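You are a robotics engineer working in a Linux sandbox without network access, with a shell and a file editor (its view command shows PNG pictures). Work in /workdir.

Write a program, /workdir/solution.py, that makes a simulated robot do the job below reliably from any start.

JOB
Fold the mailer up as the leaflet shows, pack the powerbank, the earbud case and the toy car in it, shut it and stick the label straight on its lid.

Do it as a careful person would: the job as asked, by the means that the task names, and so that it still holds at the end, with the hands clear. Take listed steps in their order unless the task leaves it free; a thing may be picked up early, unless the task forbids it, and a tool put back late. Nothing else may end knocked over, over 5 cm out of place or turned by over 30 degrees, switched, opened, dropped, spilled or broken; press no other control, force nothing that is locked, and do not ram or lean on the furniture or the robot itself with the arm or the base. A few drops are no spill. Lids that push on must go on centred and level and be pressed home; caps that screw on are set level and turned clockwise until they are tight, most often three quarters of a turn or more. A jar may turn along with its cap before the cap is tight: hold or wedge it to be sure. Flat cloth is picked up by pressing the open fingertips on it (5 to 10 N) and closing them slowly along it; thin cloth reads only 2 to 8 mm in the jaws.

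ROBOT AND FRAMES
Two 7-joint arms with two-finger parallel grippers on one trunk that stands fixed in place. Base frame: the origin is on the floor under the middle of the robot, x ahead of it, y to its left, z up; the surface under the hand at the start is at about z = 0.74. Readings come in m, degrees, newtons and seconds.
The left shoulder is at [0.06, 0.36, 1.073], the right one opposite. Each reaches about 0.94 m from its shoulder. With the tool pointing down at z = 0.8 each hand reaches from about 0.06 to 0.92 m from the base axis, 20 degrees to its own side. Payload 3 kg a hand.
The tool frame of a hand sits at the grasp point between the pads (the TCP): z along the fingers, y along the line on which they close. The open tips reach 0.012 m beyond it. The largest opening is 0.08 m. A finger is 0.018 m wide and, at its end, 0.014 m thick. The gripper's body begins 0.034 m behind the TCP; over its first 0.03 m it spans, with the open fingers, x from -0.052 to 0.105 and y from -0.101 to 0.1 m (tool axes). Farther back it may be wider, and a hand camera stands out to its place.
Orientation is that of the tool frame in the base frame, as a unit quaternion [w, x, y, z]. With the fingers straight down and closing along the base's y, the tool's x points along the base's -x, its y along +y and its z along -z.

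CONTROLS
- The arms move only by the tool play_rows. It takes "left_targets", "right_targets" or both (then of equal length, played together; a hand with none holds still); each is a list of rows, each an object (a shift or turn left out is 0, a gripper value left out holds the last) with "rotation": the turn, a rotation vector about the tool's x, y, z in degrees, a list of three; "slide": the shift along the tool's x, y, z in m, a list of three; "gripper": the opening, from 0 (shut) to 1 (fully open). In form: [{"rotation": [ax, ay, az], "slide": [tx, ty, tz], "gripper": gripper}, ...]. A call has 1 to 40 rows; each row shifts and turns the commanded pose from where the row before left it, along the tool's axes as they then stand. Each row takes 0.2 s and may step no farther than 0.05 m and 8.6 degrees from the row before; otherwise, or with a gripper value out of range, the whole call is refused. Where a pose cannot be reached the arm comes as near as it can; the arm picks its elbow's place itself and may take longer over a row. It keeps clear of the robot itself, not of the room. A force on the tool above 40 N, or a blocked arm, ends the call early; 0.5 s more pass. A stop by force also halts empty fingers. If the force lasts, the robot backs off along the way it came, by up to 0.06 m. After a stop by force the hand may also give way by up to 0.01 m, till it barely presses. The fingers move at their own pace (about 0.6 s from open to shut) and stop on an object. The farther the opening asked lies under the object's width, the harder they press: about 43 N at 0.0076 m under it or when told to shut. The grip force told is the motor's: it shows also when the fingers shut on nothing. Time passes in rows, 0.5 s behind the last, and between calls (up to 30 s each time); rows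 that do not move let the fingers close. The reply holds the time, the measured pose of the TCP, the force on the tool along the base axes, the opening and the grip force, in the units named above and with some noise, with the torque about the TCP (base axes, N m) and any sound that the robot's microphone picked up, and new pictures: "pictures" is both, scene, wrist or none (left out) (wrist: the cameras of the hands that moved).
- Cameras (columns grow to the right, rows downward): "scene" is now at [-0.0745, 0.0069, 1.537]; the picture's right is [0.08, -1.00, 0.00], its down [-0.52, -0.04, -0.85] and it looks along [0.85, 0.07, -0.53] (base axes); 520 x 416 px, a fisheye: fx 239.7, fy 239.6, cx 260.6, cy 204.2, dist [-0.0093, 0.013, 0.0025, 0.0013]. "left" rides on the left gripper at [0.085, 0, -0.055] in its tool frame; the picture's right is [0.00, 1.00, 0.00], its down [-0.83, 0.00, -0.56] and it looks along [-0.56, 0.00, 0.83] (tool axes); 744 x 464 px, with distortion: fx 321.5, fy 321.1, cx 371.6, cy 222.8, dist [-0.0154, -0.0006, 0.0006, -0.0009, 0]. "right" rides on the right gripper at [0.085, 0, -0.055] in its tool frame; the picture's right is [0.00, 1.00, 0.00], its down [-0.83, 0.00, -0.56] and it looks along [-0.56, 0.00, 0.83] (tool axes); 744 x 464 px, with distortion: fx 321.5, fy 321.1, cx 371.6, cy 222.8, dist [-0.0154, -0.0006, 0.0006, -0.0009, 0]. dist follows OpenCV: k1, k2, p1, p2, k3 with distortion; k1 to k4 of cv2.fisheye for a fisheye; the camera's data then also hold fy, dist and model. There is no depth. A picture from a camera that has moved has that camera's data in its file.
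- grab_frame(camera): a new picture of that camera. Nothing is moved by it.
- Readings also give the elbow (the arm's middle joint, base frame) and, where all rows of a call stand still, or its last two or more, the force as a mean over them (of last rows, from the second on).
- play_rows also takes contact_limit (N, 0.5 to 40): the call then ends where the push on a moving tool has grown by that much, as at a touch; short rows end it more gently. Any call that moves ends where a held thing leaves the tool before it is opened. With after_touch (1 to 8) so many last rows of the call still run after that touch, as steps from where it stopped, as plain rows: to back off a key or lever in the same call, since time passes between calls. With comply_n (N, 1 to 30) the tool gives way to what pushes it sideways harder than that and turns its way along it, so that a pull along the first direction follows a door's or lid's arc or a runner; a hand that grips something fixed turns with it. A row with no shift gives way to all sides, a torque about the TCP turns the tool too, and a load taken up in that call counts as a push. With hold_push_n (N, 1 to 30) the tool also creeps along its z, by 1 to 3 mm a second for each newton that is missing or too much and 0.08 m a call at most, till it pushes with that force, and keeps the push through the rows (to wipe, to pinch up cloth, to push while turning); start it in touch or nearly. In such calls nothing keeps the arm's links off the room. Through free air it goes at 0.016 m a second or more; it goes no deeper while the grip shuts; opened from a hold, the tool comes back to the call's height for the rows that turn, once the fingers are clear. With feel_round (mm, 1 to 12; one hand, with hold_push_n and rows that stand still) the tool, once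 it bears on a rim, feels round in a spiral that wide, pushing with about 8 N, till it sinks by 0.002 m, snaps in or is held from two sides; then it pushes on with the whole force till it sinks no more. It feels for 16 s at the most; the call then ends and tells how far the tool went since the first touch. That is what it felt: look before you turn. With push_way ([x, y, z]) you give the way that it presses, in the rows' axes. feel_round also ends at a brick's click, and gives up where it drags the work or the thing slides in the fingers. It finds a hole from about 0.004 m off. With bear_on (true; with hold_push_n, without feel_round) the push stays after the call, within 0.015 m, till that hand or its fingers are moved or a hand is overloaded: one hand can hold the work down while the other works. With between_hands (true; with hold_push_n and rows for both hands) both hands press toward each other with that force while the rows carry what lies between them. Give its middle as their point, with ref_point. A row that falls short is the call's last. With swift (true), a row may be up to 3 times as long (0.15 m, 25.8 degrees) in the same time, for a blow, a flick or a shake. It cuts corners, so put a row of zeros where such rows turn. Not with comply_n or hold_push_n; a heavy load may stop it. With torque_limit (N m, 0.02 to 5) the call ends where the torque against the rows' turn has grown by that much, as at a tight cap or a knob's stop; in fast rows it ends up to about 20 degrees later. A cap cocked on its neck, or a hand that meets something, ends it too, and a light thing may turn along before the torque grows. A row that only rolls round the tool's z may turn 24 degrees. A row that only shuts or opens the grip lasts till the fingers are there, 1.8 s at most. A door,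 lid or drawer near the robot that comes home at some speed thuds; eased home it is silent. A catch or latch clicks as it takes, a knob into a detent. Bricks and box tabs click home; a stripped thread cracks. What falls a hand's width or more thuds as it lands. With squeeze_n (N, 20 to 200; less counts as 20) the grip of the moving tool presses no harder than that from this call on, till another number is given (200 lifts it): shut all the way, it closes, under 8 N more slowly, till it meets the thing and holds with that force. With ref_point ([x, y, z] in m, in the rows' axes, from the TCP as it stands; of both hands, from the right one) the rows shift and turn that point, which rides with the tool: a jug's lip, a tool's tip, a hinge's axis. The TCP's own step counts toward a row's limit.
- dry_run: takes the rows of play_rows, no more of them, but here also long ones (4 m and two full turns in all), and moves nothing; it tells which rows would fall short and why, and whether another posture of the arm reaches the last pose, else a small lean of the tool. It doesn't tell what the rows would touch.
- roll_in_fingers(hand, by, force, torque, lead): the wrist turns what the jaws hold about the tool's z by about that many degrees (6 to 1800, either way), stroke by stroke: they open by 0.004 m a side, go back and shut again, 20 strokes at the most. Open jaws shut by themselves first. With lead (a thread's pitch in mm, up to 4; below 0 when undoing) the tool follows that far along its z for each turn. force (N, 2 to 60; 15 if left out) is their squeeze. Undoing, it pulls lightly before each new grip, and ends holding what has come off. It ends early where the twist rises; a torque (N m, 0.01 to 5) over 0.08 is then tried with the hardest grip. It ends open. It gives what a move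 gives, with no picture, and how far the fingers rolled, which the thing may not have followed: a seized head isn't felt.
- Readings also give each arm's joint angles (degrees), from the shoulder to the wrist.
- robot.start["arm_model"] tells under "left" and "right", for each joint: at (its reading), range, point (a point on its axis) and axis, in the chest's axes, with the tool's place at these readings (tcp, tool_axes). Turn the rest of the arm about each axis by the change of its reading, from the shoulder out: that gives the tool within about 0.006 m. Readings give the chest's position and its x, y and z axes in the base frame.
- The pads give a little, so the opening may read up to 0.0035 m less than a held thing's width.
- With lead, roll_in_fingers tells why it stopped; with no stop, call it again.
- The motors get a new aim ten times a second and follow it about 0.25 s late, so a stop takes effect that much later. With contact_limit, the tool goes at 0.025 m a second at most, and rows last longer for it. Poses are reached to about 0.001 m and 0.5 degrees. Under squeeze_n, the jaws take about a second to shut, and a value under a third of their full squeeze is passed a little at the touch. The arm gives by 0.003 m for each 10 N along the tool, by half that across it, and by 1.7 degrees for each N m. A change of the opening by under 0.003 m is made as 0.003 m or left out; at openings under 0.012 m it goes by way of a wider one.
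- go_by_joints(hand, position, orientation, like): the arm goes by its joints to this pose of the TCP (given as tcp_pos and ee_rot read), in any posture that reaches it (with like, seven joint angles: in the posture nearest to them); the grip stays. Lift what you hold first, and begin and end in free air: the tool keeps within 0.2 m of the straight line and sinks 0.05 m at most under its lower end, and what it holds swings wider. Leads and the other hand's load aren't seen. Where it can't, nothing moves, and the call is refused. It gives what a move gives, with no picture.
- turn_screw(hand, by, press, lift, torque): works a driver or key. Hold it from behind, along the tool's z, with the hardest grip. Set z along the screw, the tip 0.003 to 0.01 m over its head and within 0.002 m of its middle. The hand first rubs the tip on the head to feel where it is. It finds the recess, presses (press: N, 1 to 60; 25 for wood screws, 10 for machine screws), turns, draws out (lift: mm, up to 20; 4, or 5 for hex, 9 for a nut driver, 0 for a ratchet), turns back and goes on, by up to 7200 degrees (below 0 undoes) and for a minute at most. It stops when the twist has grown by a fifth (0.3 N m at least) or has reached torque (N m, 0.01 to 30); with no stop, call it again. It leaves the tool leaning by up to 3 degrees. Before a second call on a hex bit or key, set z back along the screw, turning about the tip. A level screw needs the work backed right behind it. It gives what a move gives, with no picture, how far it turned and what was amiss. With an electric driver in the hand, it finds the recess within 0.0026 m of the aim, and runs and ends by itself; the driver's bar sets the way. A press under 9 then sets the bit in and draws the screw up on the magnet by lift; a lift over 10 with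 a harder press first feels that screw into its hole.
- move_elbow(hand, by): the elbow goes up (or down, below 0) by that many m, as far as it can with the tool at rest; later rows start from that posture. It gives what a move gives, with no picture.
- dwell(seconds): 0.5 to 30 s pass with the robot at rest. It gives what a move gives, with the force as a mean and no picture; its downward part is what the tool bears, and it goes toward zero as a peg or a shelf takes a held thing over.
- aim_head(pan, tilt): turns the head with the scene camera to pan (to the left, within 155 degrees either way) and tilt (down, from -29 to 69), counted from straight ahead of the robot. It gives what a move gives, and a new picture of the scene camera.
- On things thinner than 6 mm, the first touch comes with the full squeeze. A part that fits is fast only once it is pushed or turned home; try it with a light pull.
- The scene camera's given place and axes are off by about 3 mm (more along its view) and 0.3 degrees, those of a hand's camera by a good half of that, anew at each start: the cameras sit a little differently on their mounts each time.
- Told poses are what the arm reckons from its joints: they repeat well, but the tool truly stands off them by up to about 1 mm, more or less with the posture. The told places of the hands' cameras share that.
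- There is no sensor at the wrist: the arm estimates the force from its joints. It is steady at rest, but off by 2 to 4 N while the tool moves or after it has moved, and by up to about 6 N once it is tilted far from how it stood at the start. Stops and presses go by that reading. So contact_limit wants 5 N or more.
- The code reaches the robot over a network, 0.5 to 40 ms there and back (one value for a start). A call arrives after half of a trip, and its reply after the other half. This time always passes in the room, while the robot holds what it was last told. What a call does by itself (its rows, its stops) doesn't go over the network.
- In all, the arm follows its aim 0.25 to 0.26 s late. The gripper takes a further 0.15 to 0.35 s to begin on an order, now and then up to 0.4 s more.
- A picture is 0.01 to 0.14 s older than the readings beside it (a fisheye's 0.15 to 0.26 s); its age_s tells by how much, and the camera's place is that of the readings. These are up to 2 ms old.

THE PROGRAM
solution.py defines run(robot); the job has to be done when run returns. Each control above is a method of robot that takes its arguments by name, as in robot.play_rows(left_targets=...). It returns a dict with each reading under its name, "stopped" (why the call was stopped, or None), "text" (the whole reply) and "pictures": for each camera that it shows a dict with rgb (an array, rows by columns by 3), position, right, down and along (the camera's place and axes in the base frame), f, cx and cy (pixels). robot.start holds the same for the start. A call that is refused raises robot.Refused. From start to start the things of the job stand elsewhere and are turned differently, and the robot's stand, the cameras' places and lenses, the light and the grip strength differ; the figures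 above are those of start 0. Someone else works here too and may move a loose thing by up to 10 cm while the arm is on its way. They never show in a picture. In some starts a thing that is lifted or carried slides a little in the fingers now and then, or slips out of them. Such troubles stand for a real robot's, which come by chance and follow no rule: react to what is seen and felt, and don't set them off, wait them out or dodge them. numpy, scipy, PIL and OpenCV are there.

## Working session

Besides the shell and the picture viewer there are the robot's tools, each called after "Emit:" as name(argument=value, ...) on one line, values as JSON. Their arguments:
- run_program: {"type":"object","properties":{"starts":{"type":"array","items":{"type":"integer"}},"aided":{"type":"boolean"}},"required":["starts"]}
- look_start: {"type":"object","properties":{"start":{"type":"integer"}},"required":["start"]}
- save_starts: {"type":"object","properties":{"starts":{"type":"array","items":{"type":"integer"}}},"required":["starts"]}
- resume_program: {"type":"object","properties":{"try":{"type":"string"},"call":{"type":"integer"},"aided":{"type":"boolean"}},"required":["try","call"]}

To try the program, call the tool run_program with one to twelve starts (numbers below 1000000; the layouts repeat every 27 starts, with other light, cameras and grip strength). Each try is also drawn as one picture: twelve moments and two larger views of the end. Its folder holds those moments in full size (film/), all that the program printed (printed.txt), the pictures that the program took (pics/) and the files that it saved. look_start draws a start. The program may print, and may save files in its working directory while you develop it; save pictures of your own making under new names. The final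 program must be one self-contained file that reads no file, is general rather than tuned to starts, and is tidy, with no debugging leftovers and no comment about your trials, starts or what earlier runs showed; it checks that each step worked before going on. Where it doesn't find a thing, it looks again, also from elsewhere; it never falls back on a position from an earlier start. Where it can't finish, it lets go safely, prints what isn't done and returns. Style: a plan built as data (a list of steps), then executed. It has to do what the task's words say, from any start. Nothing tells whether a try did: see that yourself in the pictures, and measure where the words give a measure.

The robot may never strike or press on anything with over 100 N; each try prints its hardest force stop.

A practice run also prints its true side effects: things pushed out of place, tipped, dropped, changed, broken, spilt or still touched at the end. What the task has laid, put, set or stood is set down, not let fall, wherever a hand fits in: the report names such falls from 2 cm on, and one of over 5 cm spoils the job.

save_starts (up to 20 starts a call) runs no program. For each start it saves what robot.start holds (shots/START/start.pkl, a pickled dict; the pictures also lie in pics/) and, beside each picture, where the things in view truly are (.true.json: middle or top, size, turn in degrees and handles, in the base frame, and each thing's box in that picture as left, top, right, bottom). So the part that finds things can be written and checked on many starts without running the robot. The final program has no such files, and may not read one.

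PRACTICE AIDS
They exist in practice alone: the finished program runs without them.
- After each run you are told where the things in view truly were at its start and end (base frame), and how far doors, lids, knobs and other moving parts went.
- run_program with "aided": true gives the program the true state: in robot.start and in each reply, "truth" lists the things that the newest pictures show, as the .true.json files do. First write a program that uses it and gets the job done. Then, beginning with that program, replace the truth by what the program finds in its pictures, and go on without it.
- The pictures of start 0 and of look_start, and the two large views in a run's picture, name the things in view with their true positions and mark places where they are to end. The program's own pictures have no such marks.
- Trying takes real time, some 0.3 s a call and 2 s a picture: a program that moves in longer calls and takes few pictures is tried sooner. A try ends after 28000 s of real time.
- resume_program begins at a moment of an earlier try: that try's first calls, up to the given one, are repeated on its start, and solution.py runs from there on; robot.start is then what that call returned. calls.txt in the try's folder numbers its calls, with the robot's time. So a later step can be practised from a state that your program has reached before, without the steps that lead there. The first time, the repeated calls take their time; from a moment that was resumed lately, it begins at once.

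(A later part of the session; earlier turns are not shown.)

Emit:
run_program(starts=[0,1,8,22,26,3,4,5,7,9,16,24], aided=true)

```text
start 0: the program ran to its end; ended at 859 s after 412 calls; force stops 0; side effects: none; picture: runs/064_start0/film.png
truly, at the start (base frame, m): mailer middle [0.527, 0.054, 0.741], turned -97.0 degrees; powerbank middle [0.527, 0.433, 0.75], turned -22.0 degrees; mailer inside top [0.531, 0.054, 0.743], turned -97.0 degrees; earbud case middle [0.737, 0.475, 0.751], turned -149.0 degrees; toy car middle [0.771, 0.349, 0.752], turned 1.0 degrees; label middle [0.581, -0.261, 0.815], turned -106.0 degrees; mailer right outer wall middle [0.511, -0.08, 0.741], turned to -0.0 degrees (shut 90.0, open 0.0); mailer right back ear middle [0.601, -0.081, 0.741], turned to 0.0 degrees (shut 90.0, open 0.0); mailer right wall top middle [0.507, -0.114, 0.741], turned to 0.0 degrees (shut 90.0, open 0.0); mailer back wall middle [0.617, 0.044, 0.741], turned to -0.0 degrees (shut 90.0, open 0.0); mailer right inner wall middle [0.503, -0.149, 0.741], turned to 0.0 degrees (shut 90.0, open 0.0); mailer right front ear middle [0.424, -0.061, 0.741], turned to -0.0 degrees (shut 90.0, open 0.0); mailer front wall middle [0.437, 0.065, 0.741], turned to 0.0 degrees (shut 90.0, open 0.0); mailer right lid wing middle [0.692, -0.081, 0.741], turned to 0.0 degrees (shut 90.0, open 0.0); mailer lid middle [0.705, 0.033, 0.741], turned to -0.0 degrees (shut 90.0, open 0.0); label feeder middle [0.619, -0.271, 0.777], turned -106.0 degrees
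truly, at the end (base frame, m): mailer middle [0.54, 0.125, 0.741], turned -87.0 degrees; powerbank middle [0.531, 0.116, 0.753], turned 3.0 degrees; label middle [0.581, -0.261, 0.815], turned -106.0 degrees; mailer left wall top middle [0.534, 0.225, 0.805], turned to 81.7 degrees (shut 90.0, open 0.0); mailer right wall top middle [0.546, 0.025, 0.805], turned to 80.2 degrees (shut 90.0, open 0.0); mailer left lid wing middle [0.53, 0.217, 0.802], turned to 88.6 degrees (shut 90.0, open 0.0); mailer right lid wing middle [0.54, 0.032, 0.802], turned to 88.6 degrees (shut 90.0, open 0.0); mailer left outer wall middle [0.534, 0.228, 0.773], turned to 89.6 degrees (shut 90.0, open 0.0); mailer right outer wall middle [0.546, 0.022, 0.773], turned to 89.6 degrees (shut 90.0, open 0.0); mailer right inner wall middle [0.545, 0.029, 0.775], turned to 99.1 degrees (shut 90.0, open 0.0); mailer tuck flap middle [0.465, 0.121, 0.83], turned to 46.5 degrees (shut 90.0, open 0.0); mailer lid middle [0.543, 0.125, 0.824], turned to 69.4 degrees (shut 90.0, open 0.0); label feeder middle [0.619, -0.271, 0.777], turned -106.0 degrees; mailer front wall middle [0.481, 0.122, 0.773], turned to 90.8 degrees (shut 90.0, open 0.0); mailer back wall middle [0.598, 0.128, 0.773], turned to 91.2 degrees (shut 90.0, open 0.0)
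truly, parts that move: mailer right outer wall turns from 90 (shut) to 0 (open) degrees: -0 at the start, -0 to 90.4 on the way, 89.6 at the end; mailer right back ear turns from 90 (shut) to 0 (open) degrees: 0 at the start, -3.5 to 170.6 on the way, 89.5 at the end; mailer right wall top turns from 90 (shut) to 0 (open) degrees: 0 at the start, -0.1 to 92.9 on the way, 80.2 at the end; mailer back wall turns from 90 (shut) to 0 (open) degrees: -0 at the start, -0 to 91.2 on the way, 91.2 at the end; mailer right inner wall turns from 90 (shut) to 0 (open) degrees: 0 at the start, 0 to 111.2 on the way, 99.1 at the end; mailer right front ear turns from 90 (shut) to 0 (open) degrees: -0 at the start, -3.5 to 172 on the way, 89.5 at the end; mailer front wall turns from 90 (shut) to 0 (open) degrees: 0 at the start, -1 to 138.3 on the way, 90.8 at the end; mailer right lid wing turns from 90 (shut) to 0 (open) degrees: 0 at the start, 0 to 105.8 on the way, 88.6 at the end
Gave up (the lid stands at 68 degrees). Not done: shut the lid; peel the label off; lay the label on the lid; press the label on

start 1: the program ran to its end; ended at 875 s after 427 calls; force stops 0; side effects: none; picture: runs/064_start1/film.png
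truly, at the start (base frame, m): mailer middle [0.504, 0.02, 0.741], turned -100.0 degrees; powerbank middle [0.705, 0.308, 0.75], turned 150.0 degrees; mailer inside top [0.508, 0.019, 0.743], turned -100.0 degrees; earbud case middle [0.401, 0.384, 0.751], turned 15.0 degrees; toy car middle [0.436, 0.502, 0.752], turned -36.0 degrees; label middle [0.468, -0.353, 0.815], turned -94.0 degrees; mailer right outer wall middle [0.481, -0.113, 0.741], turned to -0.0 degrees (shut 90.0, open 0.0); mailer right wall top middle [0.475, -0.148, 0.741], turned to 0.0 degrees (shut 90.0, open 0.0); mailer right front ear middle [0.395, -0.089, 0.741], turned to -0.0 degrees (shut 90.0, open 0.0); mailer right back ear middle [0.571, -0.12, 0.741], turned to 0.0 degrees (shut 90.0, open 0.0); mailer left front ear middle [0.438, 0.159, 0.741], turned to -0.0 degrees (shut 90.0, open 0.0); mailer left inner wall middle [0.539, 0.221, 0.741], turned to 0.0 degrees (shut 90.0, open 0.0); mailer front wall middle [0.415, 0.035, 0.741], turned to 0.0 degrees (shut 90.0, open 0.0); mailer right inner wall middle [0.469, -0.181, 0.741], turned to 0.0 degrees (shut 90.0, open 0.0); mailer back wall middle [0.594, 0.004, 0.741], turned to -0.0 degrees (shut 90.0, open 0.0); mailer left wall top middle [0.533, 0.187, 0.741], turned to 0.0 degrees (shut 90.0, open 0.0)
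truly, at the end (base frame, m): label middle [0.524, 0.113, 0.804], turned -92.0 degrees; mailer right wall top middle [0.525, 0.014, 0.805], turned to 81.0 degrees (shut 90.0, open 0.0); mailer left wall top middle [0.524, 0.215, 0.805], turned to 88.1 degrees (shut 90.0, open 0.0); mailer right outer wall middle [0.525, 0.011, 0.773], turned to 89.6 degrees (shut 90.0, open 0.0); mailer left outer wall middle [0.524, 0.218, 0.773], turned to 89.6 degrees (shut 90.0, open 0.0); mailer right lid wing middle [0.526, 0.022, 0.779], turned to 89.1 degrees (shut 90.0, open 0.0); mailer right inner wall middle [0.525, 0.018, 0.775], turned to 98.2 degrees (shut 90.0, open 0.0); mailer left lid wing middle [0.525, 0.207, 0.779], turned to 89.0 degrees (shut 90.0, open 0.0); mailer left inner wall middle [0.524, 0.211, 0.774], turned to 91.2 degrees (shut 90.0, open 0.0); mailer lid middle [0.525, 0.115, 0.802], turned to 91.5 degrees (shut 90.0, open 0.0); mailer front wall middle [0.465, 0.115, 0.773], turned to 89.4 degrees (shut 90.0, open 0.0); mailer tuck flap middle [0.468, 0.115, 0.772], turned to 88.1 degrees (shut 90.0, open 0.0); mailer back wall middle [0.583, 0.115, 0.773], turned to 90.8 degrees (shut 90.0, open 0.0); label feeder middle [0.508, -0.355, 0.777], turned -94.0 degrees
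truly, parts that move: mailer right outer wall turns from 90 (shut) to 0 (open) degrees: -0 at the start, -0 to 90.8 on the way, 89.6 at the end; mailer right wall top turns from 90 (shut) to 0 (open) degrees: 0 at the start, -0.2 to 89.6 on the way, 81 at the end; mailer right front ear turns from 90 (shut) to 0 (open) degrees: -0 at the start, -2.8 to 172 on the way, 89.5 at the end; mailer right back ear turns from 90 (shut) to 0 (open) degrees: 0 at the start, -1.4 to 171.5 on the way, 89.5 at the end; mailer left front ear turns from 90 (shut) to 0 (open) degrees: -0 at the start, -2.8 to 172 on the way, 89.5 at the end; mailer left inner wall turns from 90 (shut) to 0 (open) degrees: 0 at the start, 0 to 108.3 on the way, 91.2 at the end; mailer front wall turns from 90 (shut) to 0 (open) degrees: 0 at the start, -0.2 to 137.9 on the way, 89.4 at the end; mailer right inner wall turns from 90 (shut) to 0 (open) degrees: 0 at the start, 0 to 110.2 on the way, 98.2 at the end

start 8: the program ran to its end; ended at 472 s after 237 calls; force stops 5, the hardest at 50 N; side effects: none; picture: runs/064_start8/film.png
truly, at the start (base frame, m): mailer middle [0.499, -0.023, 0.741], turned 45.0 degrees; powerbank middle [0.471, 0.338, 0.75], turned -29.0 degrees; mailer inside top [0.496, -0.02, 0.743], turned 45.0 degrees; earbud case middle [0.431, 0.415, 0.751], turned -174.0 degrees; toy car middle [0.652, 0.292, 0.752], turned -107.0 degrees; label middle [0.56, -0.4, 0.815], turned -96.0 degrees; mailer right lid wing middle [0.455, 0.186, 0.741], turned to 0.0 degrees (shut 90.0, open 0.0); mailer tuck flap middle [0.314, 0.166, 0.741], turned to -0.0 degrees (shut 90.0, open 0.0); mailer front wall middle [0.563, -0.087, 0.741], turned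 to 0.0 degrees (shut 90.0, open 0.0); mailer right front ear middle [0.652, 0.002, 0.741], turned to -0.0 degrees (shut 90.0, open 0.0); mailer right back ear middle [0.527, 0.129, 0.741], turned to 0.0 degrees (shut 90.0, open 0.0); mailer lid middle [0.373, 0.105, 0.741], turned to -0.0 degrees (shut 90.0, open 0.0); mailer left front ear middle [0.472, -0.175, 0.741], turned to -0.0 degrees (shut 90.0, open 0.0); mailer back wall middle [0.436, 0.042, 0.741], turned to -0.0 degrees (shut 90.0, open 0.0); mailer right outer wall middle [0.595, 0.072, 0.741], turned to -0.0 degrees (shut 90.0, open 0.0); mailer right wall top middle [0.62, 0.096, 0.741], turned to 0.0 degrees (shut 90.0, open 0.0)
truly, at the end (base frame, m): mailer middle [0.427, 0.014, 0.741], turned -76.0 degrees; powerbank middle [0.529, 0.423, 0.75], turned 0.0 degrees; mailer inside top [0.431, 0.015, 0.743], turned -76.0 degrees; earbud case middle [0.431, 0.415, 0.751], turned -174.0 degrees; label middle [0.56, -0.4, 0.815], turned -96.0 degrees; mailer left lid wing middle [0.505, 0.152, 0.852], turned to 0.3 degrees (shut 90.0, open 0.0); mailer left back ear middle [0.467, 0.154, 0.769], turned to -1.3 degrees (shut 90.0, open 0.0); mailer right lid wing middle [0.559, -0.072, 0.852], turned to 0.1 degrees (shut 90.0, open 0.0); mailer right inner wall middle [0.475, -0.184, 0.742], turned to 0.1 degrees (shut 90.0, open 0.0); mailer right wall top middle [0.467, -0.151, 0.742], turned to -0.1 degrees (shut 90.0, open 0.0); mailer tuck flap middle [0.564, 0.048, 0.93], turned to 1.3 degrees (shut 90.0, open 0.0); mailer left inner wall middle [0.379, 0.213, 0.742], turned to -0.0 degrees (shut 90.0, open 0.0); mailer left wall top middle [0.387, 0.179, 0.742], turned to 0.0 degrees (shut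 90.0, open 0.0); mailer right outer wall middle [0.459, -0.117, 0.742], turned to 0.0 degrees (shut 90.0, open 0.0); mailer right back ear middle [0.527, -0.091, 0.769], turned to -1.3 degrees (shut 90.0, open 0.0); mailer right front ear middle [0.372, -0.129, 0.752], turned to 0.5 degrees (shut 90.0, open 0.0)
truly, parts that move: mailer right lid wing turns from 90 (shut) to 0 (open) degrees: 0 at the start, 0 to 0.1 on the way, 0.1 at the end; mailer tuck flap turns from 90 (shut) to 0 (open) degrees: -0 at the start, -8.3 to 1.3 on the way, 1.3 at the end; mailer front wall turns from 90 (shut) to 0 (open) degrees: 0 at the start, 0 to 138.6 on the way, 20.5 at the end; mailer right front ear turns from 90 (shut) to 0 (open) degrees: -0 at the start, -3.8 to 0.5 on the way, 0.5 at the end; mailer right back ear turns from 90 (shut) to 0 (open) degrees: 0 at the start, -1.5 to 0.1 on the way, -1.3 at the end; mailer lid turns from 90 (shut) to 0 (open) degrees: -0 at the start, -0.7 to 12 on the way, 1.1 at the end; mailer left front ear turns from 90 (shut) to 0 (open) degrees: -0 at the start, -3.8 to -0 on the way, -0 at the end; mailer back wall turns from 90 (shut) to 0 (open) degrees: -0 at the start, -0 to 94.8 on the way, 65.5 at the end
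Gave up (stopped in row 5 (right hand): the force on the tool passed its limit at 50 N (the readings are from after the stop); the commanded pose is now the measured one). Not done: make room beside the box; fold the right ears in; fold the left ears in; crease the right wall; roll the right wall over; roll the left wall over; pack the powerbank; pack the earbud case; pack the toy car; crease the tuck flap; crease the right wing; crease the left wing; tuck the wings in; shut the lid; peel the label off; lay the label on the lid; press the label on

start 22: the program ran to its end; ended at 921 s after 440 calls; force stops 0; side effects: none; picture: runs/064_start22/film.png
truly, at the start (base frame, m): mailer middle [0.574, -0.141, 0.741], turned -164.0 degrees; powerbank middle [0.397, 0.311, 0.75], turned -108.0 degrees; mailer inside top [0.575, -0.145, 0.743], turned -164.0 degrees; earbud case middle [0.495, 0.086, 0.751], turned 82.0 degrees; toy car middle [0.715, 0.08, 0.752], turned -25.0 degrees; label middle [0.428, -0.459, 0.815], turned -127.0 degrees; mailer left front ear middle [0.672, -0.022, 0.741], turned to -0.0 degrees (shut 90.0, open 0.0); mailer right lid wing middle [0.511, -0.346, 0.741], turned to 0.0 degrees (shut 90.0, open 0.0); mailer right back ear middle [0.476, -0.261, 0.741], turned to 0.0 degrees (shut 90.0, open 0.0); mailer front wall middle [0.55, -0.054, 0.741], turned to 0.0 degrees (shut 90.0, open 0.0); label feeder middle [0.46, -0.483, 0.777], turned -127.0 degrees; mailer right outer wall middle [0.444, -0.177, 0.741], turned to -0.0 degrees (shut 90.0, open 0.0); mailer right wall top middle [0.411, -0.187, 0.741], turned to 0.0 degrees (shut 90.0, open 0.0); mailer lid middle [0.622, -0.314, 0.741], turned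 to -0.0 degrees (shut 90.0, open 0.0); mailer back wall middle [0.598, -0.229, 0.741], turned to -0.0 degrees (shut 90.0, open 0.0); mailer right inner wall middle [0.378, -0.196, 0.741], turned to 0.0 degrees (shut 90.0, open 0.0)
truly, at the end (base frame, m): label middle [0.533, 0.017, 0.804], turned -89.0 degrees; mailer left wall top middle [0.53, 0.119, 0.805], turned to 86.6 degrees (shut 90.0, open 0.0); mailer right wall top middle [0.535, -0.081, 0.805], turned to 80.5 degrees (shut 90.0, open 0.0); mailer left outer wall middle [0.53, 0.122, 0.773], turned to 89.6 degrees (shut 90.0, open 0.0); mailer left lid wing middle [0.531, 0.111, 0.779], turned to 89.0 degrees (shut 90.0, open 0.0); mailer right outer wall middle [0.535, -0.084, 0.773], turned to 89.6 degrees (shut 90.0, open 0.0); mailer left inner wall middle [0.53, 0.115, 0.774], turned to 92.7 degrees (shut 90.0, open 0.0); mailer right inner wall middle [0.535, -0.077, 0.775], turned to 98.8 degrees (shut 90.0, open 0.0); mailer lid middle [0.533, 0.019, 0.802], turned to 91.5 degrees (shut 90.0, open 0.0); mailer front wall middle [0.473, 0.018, 0.773], turned to 89.4 degrees (shut 90.0, open 0.0); mailer tuck flap middle [0.476, 0.018, 0.772], turned to 88.1 degrees (shut 90.0, open 0.0); mailer back wall middle [0.591, 0.02, 0.773], turned to 90.8 degrees (shut 90.0, open 0.0); label feeder middle [0.46, -0.483, 0.777], turned -127.0 degrees
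truly, parts that move: mailer left front ear turns from 90 (shut) to 0 (open) degrees: -0 at the start, -2.7 to 172 on the way, 89.5 at the end; mailer right lid wing turns from 90 (shut) to 0 (open) degrees: 0 at the start, 0 to 103.9 on the way, 89.1 at the end; mailer right back ear turns from 90 (shut) to 0 (open) degrees: 0 at the start, -3.3 to 170.8 on the way, 89.5 at the end; mailer front wall turns from 90 (shut) to 0 (open) degrees: 0 at the start, 0 to 137.7 on the way, 89.4 at the end; mailer right outer wall turns from 90 (shut) to 0 (open) degrees: -0 at the start, -0 to 90.7 on the way, 89.6 at the end; mailer right wall top turns from 90 (shut) to 0 (open) degrees: 0 at the start, -0.2 to 91.9 on the way, 80.5 at the end; mailer lid turns from 90 (shut) to 0 (open) degrees: -0 at the start, -0.5 to 91.5 on the way, 91.5 at the end; mailer back wall turns from 90 (shut) to 0 (open) degrees: -0 at the start, -0 to 91.2 on the way, 90.8 at the end

start 26: the program ran to its end; ended at 901 s after 429 calls; force stops 0; side effects: none; picture: runs/064_start26/film.png
truly, at the start (base frame, m): mailer middle [0.612, 0.125, 0.741], turned -34.0 degrees; powerbank middle [0.374, 0.275, 0.75], turned 65.0 degrees; mailer inside top [0.614, 0.128, 0.743], turned -34.0 degrees; earbud case middle [0.441, 0.397, 0.751], turned 175.0 degrees; toy car middle [0.596, 0.441, 0.752], turned 82.0 degrees; label middle [0.537, -0.22, 0.815], turned -111.0 degrees; mailer right front ear middle [0.668, -0.019, 0.741], turned to -0.0 degrees (shut 90.0, open 0.0); mailer front wall middle [0.562, 0.05, 0.741], turned to 0.0 degrees (shut 90.0, open 0.0); mailer right outer wall middle [0.725, 0.05, 0.741], turned to -0.0 degrees (shut 90.0, open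 0.0); mailer right wall top middle [0.754, 0.031, 0.741], turned to 0.0 degrees (shut 90.0, open 0.0); mailer right inner wall middle [0.782, 0.012, 0.741], turned to 0.0 degrees (shut 90.0, open 0.0); mailer right back ear middle [0.767, 0.129, 0.741], turned to 0.0 degrees (shut 90.0, open 0.0); mailer left front ear middle [0.458, 0.12, 0.741], turned to -0.0 degrees (shut 90.0, open 0.0); label feeder middle [0.575, -0.234, 0.777], turned -111.0 degrees; mailer back wall middle [0.662, 0.2, 0.741], turned to -0.0 degrees (shut 90.0, open 0.0); mailer left outer wall middle [0.5, 0.199, 0.741], turned to -0.0 degrees (shut 90.0, open 0.0)
truly, at the end (base frame, m): label middle [0.52, 0.213, 0.804], turned -88.0 degrees; mailer left wall top middle [0.516, 0.315, 0.805], turned to 88.5 degrees (shut 90.0, open 0.0); mailer right wall top middle [0.524, 0.115, 0.805], turned to 80.6 degrees (shut 90.0, open 0.0); mailer left outer wall middle [0.516, 0.318, 0.773], turned to 89.6 degrees (shut 90.0, open 0.0); mailer left lid wing middle [0.518, 0.307, 0.779], turned to 89.0 degrees (shut 90.0, open 0.0); mailer right outer wall middle [0.524, 0.112, 0.773], turned to 89.6 degrees (shut 90.0, open 0.0); mailer left inner wall middle [0.516, 0.311, 0.774], turned to 90.9 degrees (shut 90.0, open 0.0); mailer right lid wing middle [0.524, 0.123, 0.779], turned to 89.1 degrees (shut 90.0, open 0.0); mailer right inner wall middle [0.523, 0.119, 0.775], turned to 98.6 degrees (shut 90.0, open 0.0); mailer lid middle [0.521, 0.215, 0.802], turned to 91.5 degrees (shut 90.0, open 0.0); mailer front wall middle [0.461, 0.213, 0.773], turned to 89.4 degrees (shut 90.0, open 0.0); mailer tuck flap middle [0.464, 0.213, 0.772], turned to 88.1 degrees (shut 90.0, open 0.0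); mailer back wall middle [0.578, 0.217, 0.773], turned to 90.8 degrees (shut 90.0, open 0.0); label feeder middle [0.575, -0.233, 0.777], turned -111.0 degrees
truly, parts that move: mailer right front ear turns from 90 (shut) to 0 (open) degrees: -0 at the start, -2.6 to 172 on the way, 89.5 at the end; mailer front wall turns from 90 (shut) to 0 (open) degrees: 0 at the start, 0 to 137.5 on the way, 89.4 at the end; mailer right outer wall turns from 90 (shut) to 0 (open) degrees: -0 at the start, -0 to 90.7 on the way, 89.6 at the end; mailer right wall top turns from 90 (shut) to 0 (open) degrees: 0 at the start, -0.2 to 91.8 on the way, 80.6 at the end; mailer right inner wall turns from 90 (shut) to 0 (open) degrees: 0 at the start, 0 to 111 on the way, 98.6 at the end; mailer right back ear turns from 90 (shut) to 0 (open) degrees: 0 at the start, -2.7 to 171.2 on the way, 89.5 at the end; mailer left front ear turns from 90 (shut) to 0 (open) degrees: -0 at the start, -2.6 to 172 on the way, 89.5 at the end; mailer back wall turns from 90 (shut) to 0 (open) degrees: -0 at the start, -0 to 91.2 on the way, 90.8 at the end

start 3: the program ran to its end; ended at 892 s after 432 calls; force stops 0; side effects: none; picture: runs/064_start3/film.png
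truly, at the start (base frame, m): mailer middle [0.621, -0.031, 0.741], turned -46.0 degrees; powerbank middle [0.613, 0.23, 0.75], turned 44.0 degrees; mailer inside top [0.624, -0.029, 0.743], turned -46.0 degrees; earbud case middle [0.485, 0.273, 0.751], turned -154.0 degrees; toy car middle [0.556, 0.36, 0.752], turned -48.0 degrees; label middle [0.624, -0.397, 0.815], turned -60.0 degrees; mailer front wall middle [0.556, -0.094, 0.741], turned to 0.0 degrees (shut 90.0, open 0.0); mailer left inner wall middle [0.479, 0.116, 0.741], turned to 0.0 degrees (shut 90.0, open 0.0); mailer left wall top middle [0.503, 0.091, 0.741], turned to 0.0 degrees (shut 90.0, open 0.0); mailer right front ear middle [0.644, -0.184, 0.741], turned to -0.0 degrees (shut 90.0, open 0.0); mailer left back ear middle [0.598, 0.121, 0.741], turned to 0.0 degrees (shut 90.0, open 0.0); mailer left outer wall middle [0.527, 0.066, 0.741], turned to -0.0 degrees (shut 90.0, open 0.0); mailer left front ear middle [0.469, -0.002, 0.741], turned to -0.0 degrees (shut 90.0, open 0.0); mailer left lid wing middle [0.671, 0.176, 0.741], turned to 0.0 degrees (shut 90.0, open 0.0); label feeder middle [0.658, -0.377, 0.777], turned -60.0 degrees; mailer right outer wall middle [0.714, -0.129, 0.741], turned to -0.0 degrees (shut 90.0, open 0.0)
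truly, at the end (base frame, m): label middle [0.529, 0.012, 0.804], turned -91.0 degrees; mailer left wall top middle [0.528, 0.113, 0.805], turned to 85.1 degrees (shut 90.0, open 0.0); mailer right wall top middle [0.53, -0.087, 0.805], turned to 77.4 degrees (shut 90.0, open 0.0); mailer left outer wall middle [0.528, 0.117, 0.773], turned to 89.6 degrees (shut 90.0, open 0.0); mailer right outer wall middle [0.53, -0.09, 0.773], turned to 89.7 degrees (shut 90.0, open 0.0); mailer left lid wing middle [0.529, 0.105, 0.779], turned to 89.0 degrees (shut 90.0, open 0.0); mailer left inner wall middle [0.528, 0.109, 0.774], turned to 94.3 degrees (shut 90.0, open 0.0); mailer right inner wall middle [0.53, -0.083, 0.775], turned to 101.8 degrees (shut 90.0, open 0.0); mailer lid middle [0.53, 0.013, 0.802], turned to 91.5 degrees (shut 90.0, open 0.0); mailer front wall middle [0.47, 0.012, 0.773], turned to 89.4 degrees (shut 90.0, open 0.0); mailer tuck flap middle [0.473, 0.012, 0.772], turned to 88.1 degrees (shut 90.0, open 0.0); label feeder middle [0.658, -0.377, 0.777], turned -60.0 degrees; mailer back wall middle [0.587, 0.014, 0.773], turned to 90.8 degrees (shut 90.0, open 0.0)
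truly, parts that move: mailer front wall turns from 90 (shut) to 0 (open) degrees: 0 at the start, -0.1 to 138.8 on the way, 89.4 at the end; mailer left inner wall turns from 90 (shut) to 0 (open) degrees: 0 at the start, 0 to 108.5 on the way, 94.3 at the end; mailer left wall top turns from 90 (shut) to 0 (open) degrees: 0 at the start, -0.1 to 98.3 on the way, 85.1 at the end; mailer right front ear turns from 90 (shut) to 0 (open) degrees: -0 at the start, -4 to 172 on the way, 89.5 at the end; mailer left back ear turns from 90 (shut) to 0 (open) degrees: 0 at the start, -1.3 to 171.5 on the way, 89.5 at the end; mailer left outer wall turns from 90 (shut) to 0 (open) degrees: -0 at the start, -0 to 90.4 on the way, 89.6 at the end; mailer left front ear turns from 90 (shut) to 0 (open) degrees: -0 at the start, -4 to 172 on the way, 89.5 at the end; mailer left lid wing turns from 90 (shut) to 0 (open) degrees: 0 at the start, -0.1 to 105.3 on the way, 89 at the end

start 4: the program ran to its end; ended at 461 s after 267 calls; force stops 1, the hardest at 40 N; side effects: none; picture: runs/064_start4/film.png
truly, at the start (base frame, m): mailer middle [0.497, -0.129, 0.741], turned -80.0 degrees; powerbank middle [0.629, 0.243, 0.75], turned 89.0 degrees; mailer inside top [0.501, -0.128, 0.743], turned -80.0 degrees; earbud case middle [0.396, 0.241, 0.751], turned -134.0 degrees; toy car middle [0.634, 0.126, 0.752], turned 126.0 degrees; label middle [0.669, -0.444, 0.815], turned -115.0 degrees; mailer left inner wall middle [0.463, 0.073, 0.741], turned to 0.0 degrees (shut 90.0, open 0.0); mailer left back ear middle [0.564, 0.011, 0.741], turned to 0.0 degrees (shut 90.0, open 0.0); mailer left wall top middle [0.469, 0.039, 0.741], turned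 to 0.0 degrees (shut 90.0, open 0.0); mailer left lid wing middle [0.655, 0.015, 0.741], turned to 0.0 degrees (shut 90.0, open 0.0); mailer left outer wall middle [0.474, 0.004, 0.741], turned to -0.0 degrees (shut 90.0, open 0.0); mailer right back ear middle [0.606, -0.238, 0.741], turned to 0.0 degrees (shut 90.0, open 0.0); mailer right inner wall middle [0.531, -0.33, 0.741], turned to 0.0 degrees (shut 90.0, open 0.0); mailer right wall top middle [0.525, -0.296, 0.741], turned to 0.0 degrees (shut 90.0, open 0.0); mailer right outer wall middle [0.519, -0.262, 0.741], turned to -0.0 degrees (shut 90.0, open 0.0); label feeder middle [0.705, -0.461, 0.777], turned -115.0 degrees
truly, at the end (base frame, m): mailer middle [0.356, -0.235, 0.082], turned -151.0 degrees; powerbank middle [0.681, 0.351, 0.75], turned -1.0 degrees; earbud case middle [0.393, 0.424, 0.751], turned 180.0 degrees; toy car middle [0.786, 0.352, 0.752], turned -179.0 degrees; label middle [0.669, -0.444, 0.815], turned -115.0 degrees; label feeder middle [0.705, -0.461, 0.777], turned -115.0 degrees; leaflet middle [0.895, 0.059, 0.873], turned -74.0 degrees
truly, parts that move: mailer left inner wall turns from 90 (shut) to 0 (open) degrees: 0 at the start, 0 to 0 on the way, -0 at the end; mailer left back ear turns from 90 (shut) to 0 (open) degrees: 0 at the start, 0 to 0.4 on the way, 0.4 at the end; mailer left wall top turns from 90 (shut) to 0 (open) degrees: 0 at the start, 0 to 0 on the way, 0 at the end; mailer left lid wing turns from 90 (shut) to 0 (open) degrees: 0 at the start, 0 to 0.4 on the way, 0.3 at the end; mailer left outer wall turns from 90 (shut) to 0 (open) degrees: -0 at the start, -0 to 0.8 on the way, -0 at the end; mailer right back ear turns from 90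 (shut) to 0 (open) degrees: 0 at the start, -1.4 to 0.1 on the way, -1.4 at the end; mailer right inner wall turns from 90 (shut) to 0 (open) degrees: 0 at the start, -1.2 to 0 on the way, -1.2 at the end; mailer right wall top turns from 90 (shut) to 0 (open) degrees: 0 at the start, -1.1 to 0 on the way, -1.1 at the end
Gave up (the mailer cannot be made out). Not done: crease the back wall; make room beside the box; fold the right ears in; fold the left ears in; crease the right wall; roll the right wall over; roll the left wall over; pack the powerbank; pack the earbud case; pack the toy car; crease the tuck flap; crease the right wing; crease the left wing; tuck the wings in; shut the lid; peel the label off; lay the label on the lid; press the label on

start 5: the program ran to its end; ended at 971 s after 480 calls; force stops 1, the hardest at 51 N; side effects: none; picture: runs/064_start5/film.png
truly, at the start (base frame, m): mailer middle [0.626, -0.144, 0.741], turned 2.0 degrees; powerbank middle [0.525, 0.354, 0.75], turned -167.0 degrees; mailer inside top [0.626, -0.14, 0.743], turned 2.0 degrees; earbud case middle [0.466, 0.149, 0.751], turned 104.0 degrees; toy car middle [0.702, 0.3, 0.752], turned -39.0 degrees; label middle [0.717, -0.372, 0.815], turned -118.0 degrees; mailer tuck flap middle [0.616, 0.12, 0.741], turned to -0.0 degrees (shut 90.0, open 0.0); mailer front wall middle [0.629, -0.234, 0.741], turned to 0.0 degrees (shut 90.0, open 0.0); mailer left lid wing middle [0.504, 0.031, 0.741], turned to 0.0 degrees (shut 90.0, open 0.0); mailer lid middle [0.619, 0.035, 0.741], turned to -0.0 degrees (shut 90.0, open 0.0); mailer left front ear middle [0.503, -0.238, 0.741], turned to -0.0 degrees (shut 90.0, open 0.0); mailer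 left outer wall middle [0.491, -0.149, 0.741], turned to -0.0 degrees (shut 90.0, open 0.0); mailer right front ear middle [0.755, -0.228, 0.741], turned to -0.0 degrees (shut 90.0, open 0.0); label feeder middle [0.753, -0.39, 0.777], turned -118.0 degrees; mailer right outer wall middle [0.761, -0.139, 0.741], turned to -0.0 degrees (shut 90.0, open 0.0); mailer back wall middle [0.622, -0.054, 0.741], turned to -0.0 degrees (shut 90.0, open 0.0)
truly, at the end (base frame, m): label middle [0.534, 0.017, 0.804], turned -90.0 degrees; mailer left wall top middle [0.532, 0.118, 0.805], turned to 87.8 degrees (shut 90.0, open 0.0); mailer right wall top middle [0.535, -0.082, 0.805], turned to 81.6 degrees (shut 90.0, open 0.0); mailer left outer wall middle [0.532, 0.121, 0.773], turned to 89.6 degrees (shut 90.0, open 0.0); mailer right outer wall middle [0.535, -0.086, 0.773], turned to 89.6 degrees (shut 90.0, open 0.0); mailer left lid wing middle [0.533, 0.11, 0.779], turned to 89.0 degrees (shut 90.0, open 0.0); mailer right lid wing middle [0.536, -0.075, 0.779], turned to 89.1 degrees (shut 90.0, open 0.0); mailer right inner wall middle [0.535, -0.079, 0.775], turned to 97.7 degrees (shut 90.0, open 0.0); mailer left inner wall middle [0.532, 0.114, 0.774], turned to 91.5 degrees (shut 90.0, open 0.0); mailer lid middle [0.534, 0.018, 0.802], turned to 91.5 degrees (shut 90.0, open 0.0); mailer front wall middle [0.474, 0.017, 0.773], turned to 89.4 degrees (shut 90.0, open 0.0); mailer tuck flap middle [0.477, 0.017, 0.772], turned to 88.1 degrees (shut 90.0, open 0.0); mailer back wall middle [0.592, 0.018, 0.773], turned to 90.8 degrees (shut 90.0, open 0.0); label feeder middle [0.754, -0.39, 0.777], turned -118.0 degrees
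truly, parts that move: mailer tuck flap turns from 90 (shut) to 0 (open) degrees: -0 at the start, -0 to 107.2 on the way, 88.1 at the end; mailer front wall turns from 90 (shut) to 0 (open) degrees: 0 at the start, -0.6 to 138.7 on the way, 89.4 at the end; mailer left lid wing turns from 90 (shut) to 0 (open) degrees: 0 at the start, 0 to 104.8 on the way, 89 at the end; mailer lid turns from 90 (shut) to 0 (open) degrees: -0 at the start, -0.7 to 91.5 on the way, 91.5 at the end; mailer left front ear turns from 90 (shut) to 0 (open) degrees: -0 at the start, -3.8 to 172 on the way, 89.5 at the end; mailer left outer wall turns from 90 (shut) to 0 (open) degrees: -0 at the start, -0 to 90.4 on the way, 89.6 at the end; mailer right front ear turns from 90 (shut) to 0 (open) degrees: -0 at the start, -3.8 to 172 on the way, 89.5 at the end; mailer right outer wall turns from 90 (shut) to 0 (open) degrees: -0 at the start, -0 to 91 on the way, 89.6 at the end

start 7: the program ran to its end; ended at 935 s after 455 calls; force stops 0; side effects: none; picture: runs/064_start7/film.png
truly, at the start (base frame, m): mailer middle [0.67, -0.081, 0.741], turned 112.0 degrees; powerbank middle [0.511, 0.078, 0.75], turned -90.0 degrees; mailer inside top [0.666, -0.083, 0.743], turned 112.0 degrees; earbud case middle [0.702, 0.206, 0.751], turned 154.0 degrees; toy car middle [0.67, 0.305, 0.752], turned -178.0 degrees; label middle [0.68, -0.468, 0.815], turned -95.0 degrees; mailer lid middle [0.504, -0.149, 0.741], turned to -0.0 degrees (shut 90.0, open 0.0); mailer tuck flap middle [0.425, -0.181, 0.741], turned to -0.0 degrees (shut 90.0, open 0.0); mailer left lid wing middle [0.547, -0.256, 0.741], turned to 0.0 degrees (shut 90.0, open 0.0); mailer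 right inner wall middle [0.593, 0.108, 0.741], turned to 0.0 degrees (shut 90.0, open 0.0); mailer back wall middle [0.586, -0.115, 0.741], turned to -0.0 degrees (shut 90.0, open 0.0); mailer right wall top middle [0.606, 0.076, 0.741], turned to 0.0 degrees (shut 90.0, open 0.0); mailer left back ear middle [0.635, -0.232, 0.741], turned to 0.0 degrees (shut 90.0, open 0.0); mailer right lid wing middle [0.46, -0.042, 0.741], turned to 0.0 degrees (shut 90.0, open 0.0); mailer right outer wall middle [0.619, 0.044, 0.741], turned to -0.0 degrees (shut 90.0, open 0.0); mailer right front ear middle [0.705, 0.069, 0.741], turned to -0.0 degrees (shut 90.0, open 0.0)
truly, at the end (base frame, m): label middle [0.534, 0.02, 0.804], turned -89.0 degrees; mailer left wall top middle [0.532, 0.121, 0.805], turned to 86.0 degrees (shut 90.0, open 0.0); mailer right wall top middle [0.535, -0.079, 0.805], turned to 80.6 degrees (shut 90.0, open 0.0); mailer left outer wall middle [0.532, 0.125, 0.773], turned to 89.6 degrees (shut 90.0, open 0.0); mailer right outer wall middle [0.535, -0.082, 0.773], turned to 89.6 degrees (shut 90.0, open 0.0); mailer left lid wing middle [0.533, 0.113, 0.779], turned to 89.0 degrees (shut 90.0, open 0.0); mailer left inner wall middle [0.532, 0.117, 0.774], turned to 93.4 degrees (shut 90.0, open 0.0); mailer right inner wall middle [0.535, -0.075, 0.775], turned to 98.6 degrees (shut 90.0, open 0.0); mailer lid middle [0.534, 0.021, 0.802], turned to 91.5 degrees (shut 90.0, open 0.0); mailer front wall middle [0.474, 0.02, 0.773], turned to 89.4 degrees (shut 90.0, open 0.0); mailer tuck flap middle [0.477, 0.02, 0.772], turned to 88.1 degrees (shut 90.0, open 0.0); mailer back wall middle [0.592, 0.022, 0.773], turned to 90.8 degrees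 (shut 90.0, open 0.0); label feeder middle [0.72, -0.471, 0.777], turned -95.0 degrees
truly, parts that move: mailer lid turns from 90 (shut) to 0 (open) degrees: -0 at the start, -0.9 to 91.5 on the way, 91.5 at the end; mailer tuck flap turns from 90 (shut) to 0 (open) degrees: -0 at the start, -0 to 103.7 on the way, 88.1 at the end; mailer left lid wing turns from 90 (shut) to 0 (open) degrees: 0 at the start, 0 to 101.9 on the way, 89 at the end; mailer right inner wall turns from 90 (shut) to 0 (open) degrees: 0 at the start, 0 to 108.9 on the way, 98.6 at the end; mailer back wall turns from 90 (shut) to 0 (open) degrees: -0 at the start, -0 to 91.3 on the way, 90.8 at the end; mailer right wall top turns from 90 (shut) to 0 (open) degrees: 0 at the start, -0.2 to 89.9 on the way, 80.6 at the end; mailer left back ear turns from 90 (shut) to 0 (open) degrees: 0 at the start, -1.3 to 172 on the way, 89.5 at the end; mailer right lid wing turns from 90 (shut) to 0 (open) degrees: 0 at the start, 0 to 100.9 on the way, 89.1 at the end

start 9: the program ran to its end; ended at 900 s after 435 calls; force stops 0; side effects: none; picture: runs/064_start9/film.png
truly, at the start (base frame, m): mailer middle [0.609, 0.038, 0.741], turned 22.0 degrees; powerbank middle [0.587, 0.467, 0.75], turned 35.0 degrees; mailer inside top [0.607, 0.042, 0.743], turned 22.0 degrees; earbud case middle [0.777, 0.246, 0.751], turned 129.0 degrees; toy car middle [0.695, 0.341, 0.752], turned 115.0 degrees; label middle [0.793, -0.343, 0.815], turned -72.0 degrees; mailer left front ear middle [0.524, -0.091, 0.741], turned to -0.0 degrees (shut 90.0, open 0.0); mailer left outer wall middle [0.483, -0.011, 0.741], turned to -0.0 degrees (shut 90.0, open 0.0); mailer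 left wall top middle [0.451, -0.024, 0.741], turned to -0.0 degrees (shut 90.0, open 0.0); mailer tuck flap middle [0.511, 0.285, 0.741], turned to -0.0 degrees (shut 90.0, open 0.0); mailer left inner wall middle [0.419, -0.037, 0.741], turned to -0.0 degrees (shut 90.0, open 0.0); mailer front wall middle [0.642, -0.046, 0.741], turned to 0.0 degrees (shut 90.0, open 0.0); mailer right lid wing middle [0.65, 0.248, 0.741], turned to 0.0 degrees (shut 90.0, open 0.0); mailer lid middle [0.543, 0.205, 0.741], turned to -0.0 degrees (shut 90.0, open 0.0); mailer left back ear middle [0.458, 0.075, 0.741], turned to 0.0 degrees (shut 90.0, open 0.0); mailer right back ear middle [0.693, 0.168, 0.741], turned to 0.0 degrees (shut 90.0, open 0.0)
truly, at the end (base frame, m): label middle [0.537, 0.018, 0.804], turned -89.0 degrees; mailer left wall top middle [0.535, 0.118, 0.805], turned to 81.3 degrees (shut 90.0, open 0.0); mailer right wall top middle [0.538, -0.082, 0.805], turned to 81.0 degrees (shut 90.0, open 0.0); mailer left outer wall middle [0.535, 0.121, 0.773], turned to 89.6 degrees (shut 90.0, open 0.0); mailer right outer wall middle [0.538, -0.086, 0.773], turned to 89.6 degrees (shut 90.0, open 0.0); mailer left lid wing middle [0.536, 0.11, 0.779], turned to 89.1 degrees (shut 90.0, open 0.0); mailer left inner wall middle [0.535, 0.114, 0.775], turned to 98.0 degrees (shut 90.0, open 0.0); mailer right lid wing middle [0.539, -0.074, 0.779], turned to 89.1 degrees (shut 90.0, open 0.0); mailer right inner wall middle [0.538, -0.078, 0.775], turned to 98.3 degrees (shut 90.0, open 0.0); mailer lid middle [0.537, 0.018, 0.802], turned to 91.5 degrees (shut 90.0, open 0.0); mailer front wall middle [0.477, 0.017, 0.773], turned to 89.4 degrees (shut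 90.0, open 0.0); mailer tuck flap middle [0.48, 0.017, 0.772], turned to 88.1 degrees (shut 90.0, open 0.0); mailer back wall middle [0.595, 0.019, 0.773], turned to 90.8 degrees (shut 90.0, open 0.0); label feeder middle [0.831, -0.331, 0.777], turned -72.0 degrees
truly, parts that move: mailer left front ear turns from 90 (shut) to 0 (open) degrees: -0 at the start, -3.7 to 172 on the way, 89.5 at the end; mailer left outer wall turns from 90 (shut) to 0 (open) degrees: -0 at the start, -0 to 90.4 on the way, 89.6 at the end; mailer left wall top turns from 90 (shut) to 0 (open) degrees: -0 at the start, -0.2 to 98.1 on the way, 81.3 at the end; mailer tuck flap turns from 90 (shut) to 0 (open) degrees: -0 at the start, -0 to 106.2 on the way, 88.1 at the end; mailer left inner wall turns from 90 (shut) to 0 (open) degrees: -0 at the start, -0 to 108.4 on the way, 98 at the end; mailer front wall turns from 90 (shut) to 0 (open) degrees: 0 at the start, -1.4 to 138.5 on the way, 89.4 at the end; mailer right lid wing turns from 90 (shut) to 0 (open) degrees: 0 at the start, 0 to 104.1 on the way, 89.1 at the end; mailer lid turns from 90 (shut) to 0 (open) degrees: -0 at the start, -1.1 to 91.5 on the way, 91.5 at the end

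start 16: the program ran to its end; ended at 892 s after 438 calls; force stops 0; side effects: none; picture: runs/064_start16/film.png
truly, at the start (base frame, m): mailer middle [0.605, 0.038, 0.741], turned 176.0 degrees; powerbank middle [0.61, 0.286, 0.75], turned 92.0 degrees; mailer inside top [0.605, 0.034, 0.743], turned 176.0 degrees; earbud case middle [0.542, 0.381, 0.751], turned -152.0 degrees; toy car middle [0.741, 0.271, 0.752], turned -144.0 degrees; label middle [0.571, -0.41, 0.815], turned -90.0 degrees; mailer lid middle [0.592, -0.141, 0.741], turned to -0.0 degrees (shut 90.0, open 0.0); mailer back wall middle [0.599, -0.052, 0.741], turned to -0.0 degrees (shut 90.0, open 0.0); mailer left lid wing middle [0.707, -0.15, 0.741], turned to 0.0 degrees (shut 90.0, open 0.0); mailer left back ear middle [0.725, -0.06, 0.741], turned to 0.0 degrees (shut 90.0, open 0.0); mailer right front ear middle [0.485, 0.136, 0.741], turned to -0.0 degrees (shut 90.0, open 0.0); mailer tuck flap middle [0.587, -0.226, 0.741], turned to -0.0 degrees (shut 90.0, open 0.0); mailer left outer wall middle [0.74, 0.029, 0.741], turned to -0.0 degrees (shut 90.0, open 0.0); mailer front wall middle [0.611, 0.128, 0.741], turned to 0.0 degrees (shut 90.0, open 0.0); mailer right lid wing middle [0.477, -0.134, 0.741], turned to 0.0 degrees (shut 90.0, open 0.0); mailer right back ear middle [0.473, -0.042, 0.741], turned to 0.0 degrees (shut 90.0, open 0.0)
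truly, at the end (base frame, m): label middle [0.529, 0.016, 0.804], turned -92.0 degrees; mailer left wall top middle [0.529, 0.118, 0.805], turned to 80.9 degrees (shut 90.0, open 0.0); mailer right wall top middle [0.531, -0.083, 0.805], turned to 80.0 degrees (shut 90.0, open 0.0); mailer left outer wall middle [0.529, 0.121, 0.773], turned to 89.6 degrees (shut 90.0, open 0.0); mailer right outer wall middle [0.531, -0.086, 0.773], turned to 89.6 degrees (shut 90.0, open 0.0); mailer left lid wing middle [0.53, 0.11, 0.779], turned to 89.1 degrees (shut 90.0, open 0.0); mailer left inner wall middle [0.529, 0.114, 0.775], turned to 98.4 degrees (shut 90.0, open 0.0); mailer right inner wall middle [0.531, -0.079, 0.775], turned to 99.2 degrees (shut 90.0, open 0.0); mailer lid middle [0.531, 0.018, 0.802], turned to 91.5 degrees (shut 90.0, open 0.0); mailer front wall middle [0.471, 0.017, 0.773], turned to 89.4 degrees (shut 90.0, open 0.0); mailer tuck flap middle [0.474, 0.017, 0.772], turned to 88.1 degrees (shut 90.0, open 0.0); mailer back wall middle [0.588, 0.018, 0.773], turned to 90.8 degrees (shut 90.0, open 0.0); label feeder middle [0.611, -0.41, 0.777], turned -90.0 degrees
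truly, parts that move: mailer lid turns from 90 (shut) to 0 (open) degrees: -0 at the start, -0.5 to 91.5 on the way, 91.5 at the end; mailer back wall turns from 90 (shut) to 0 (open) degrees: -0 at the start, -0 to 91.2 on the way, 90.8 at the end; mailer left lid wing turns from 90 (shut) to 0 (open) degrees: 0 at the start, 0 to 102.4 on the way, 89.1 at the end; mailer left back ear turns from 90 (shut) to 0 (open) degrees: 0 at the start, -1.2 to 171.1 on the way, 89.5 at the end; mailer right front ear turns from 90 (shut) to 0 (open) degrees: -0 at the start, -2.3 to 172 on the way, 89.5 at the end; mailer tuck flap turns from 90 (shut) to 0 (open) degrees: -0 at the start, -0 to 106.4 on the way, 88.1 at the end; mailer left outer wall turns from 90 (shut) to 0 (open) degrees: -0 at the start, -0 to 90.4 on the way, 89.6 at the end; mailer front wall turns from 90 (shut) to 0 (open) degrees: 0 at the start, -0.2 to 137.1 on the way, 89.4 at the end

start 24: the program ran to its end; ended at 948 s after 462 calls; force stops 0; side effects: none; picture: runs/064_start24/film.png
truly, at the start (base frame, m): mailer middle [0.599, -0.005, 0.741], turned 129.0 degrees; powerbank middle [0.618, 0.283, 0.75], turned -26.0 degrees; mailer inside top [0.596, -0.007, 0.743], turned 129.0 degrees; earbud case middle [0.42, 0.232, 0.751], turned 158.0 degrees; toy car middle [0.5, 0.404, 0.752], turned -122.0 degrees; label middle [0.523, -0.315, 0.815], turned -99.0 degrees; mailer back wall middle [0.528, -0.062, 0.741], turned to -0.0 degrees (shut 90.0, open 0.0); mailer lid middle [0.459, -0.118, 0.741], turned to -0.0 degrees (shut 90.0, open 0.0); mailer left back ear middle [0.609, -0.159, 0.741], turned to 0.0 degrees (shut 90.0, open 0.0); mailer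 left lid wing middle [0.531, -0.208, 0.741], turned to 0.0 degrees (shut 90.0, open 0.0); mailer left outer wall middle [0.684, -0.11, 0.741], turned to -0.0 degrees (shut 90.0, open 0.0); mailer right back ear middle [0.45, 0.037, 0.741], turned to 0.0 degrees (shut 90.0, open 0.0); mailer left wall top middle [0.706, -0.137, 0.741], turned to 0.0 degrees (shut 90.0, open 0.0); mailer tuck flap middle [0.393, -0.172, 0.741], turned to -0.0 degrees (shut 90.0, open 0.0); mailer right lid wing middle [0.386, -0.029, 0.741], turned to 0.0 degrees (shut 90.0, open 0.0); label feeder middle [0.562, -0.321, 0.777], turned -99.0 degrees
truly, at the end (base frame, m): label middle [0.528, 0.117, 0.804], turned -89.0 degrees; mailer left wall top middle [0.526, 0.219, 0.805], turned to 88.8 degrees (shut 90.0, open 0.0); mailer right wall top middle [0.53, 0.018, 0.805], turned to 81.1 degrees (shut 90.0, open 0.0); mailer left outer wall middle [0.526, 0.222, 0.773], turned to 89.6 degrees (shut 90.0, open 0.0); mailer right outer wall middle [0.53, 0.015, 0.773], turned to 89.6 degrees (shut 90.0, open 0.0); mailer left lid wing middle [0.527, 0.211, 0.779], turned to 89.0 degrees (shut 90.0, open 0.0); mailer right lid wing middle [0.531, 0.026, 0.779], turned to 89.1 degrees (shut 90.0, open 0.0); mailer left inner wall middle [0.526, 0.215, 0.774], turned to 90.5 degrees (shut 90.0, open 0.0); mailer right inner wall middle [0.53, 0.022, 0.775], turned to 98.1 degrees (shut 90.0, open 0.0); mailer lid middle [0.529, 0.119, 0.802], turned to 91.5 degrees (shut 90.0, open 0.0); mailer front wall middle [0.469, 0.118, 0.773], turned to 89.4 degrees (shut 90.0, open 0.0); mailer tuck flap middle [0.472, 0.118, 0.772], turned to 88.1 degrees (shut 90.0, open 0.0); label feeder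 middle [0.561, -0.321, 0.777], turned -98.0 degrees; mailer back wall middle [0.587, 0.12, 0.773], turned to 90.8 degrees (shut 90.0, open 0.0)
truly, parts that move: mailer back wall turns from 90 (shut) to 0 (open) degrees: -0 at the start, -0 to 91.2 on the way, 90.8 at the end; mailer lid turns from 90 (shut) to 0 (open) degrees: -0 at the start, -0.4 to 91.5 on the way, 91.5 at the end; mailer left back ear turns from 90 (shut) to 0 (open) degrees: 0 at the start, -1.2 to 172 on the way, 89.5 at the end; mailer left lid wing turns from 90 (shut) to 0 (open) degrees: 0 at the start, 0 to 105.2 on the way, 89 at the end; mailer left outer wall turns from 90 (shut) to 0 (open) degrees: -0 at the start, -0 to 90.4 on the way, 89.6 at the end; mailer right back ear turns from 90 (shut) to 0 (open) degrees: 0 at the start, -3.3 to 171 on the way, 89.5 at the end; mailer left wall top turns from 90 (shut) to 0 (open) degrees: 0 at the start, -0.2 to 98.3 on the way, 88.8 at the end; mailer tuck flap turns from 90 (shut) to 0 (open) degrees: -0 at the start, -0 to 105 on the way, 88.1 at the end
```

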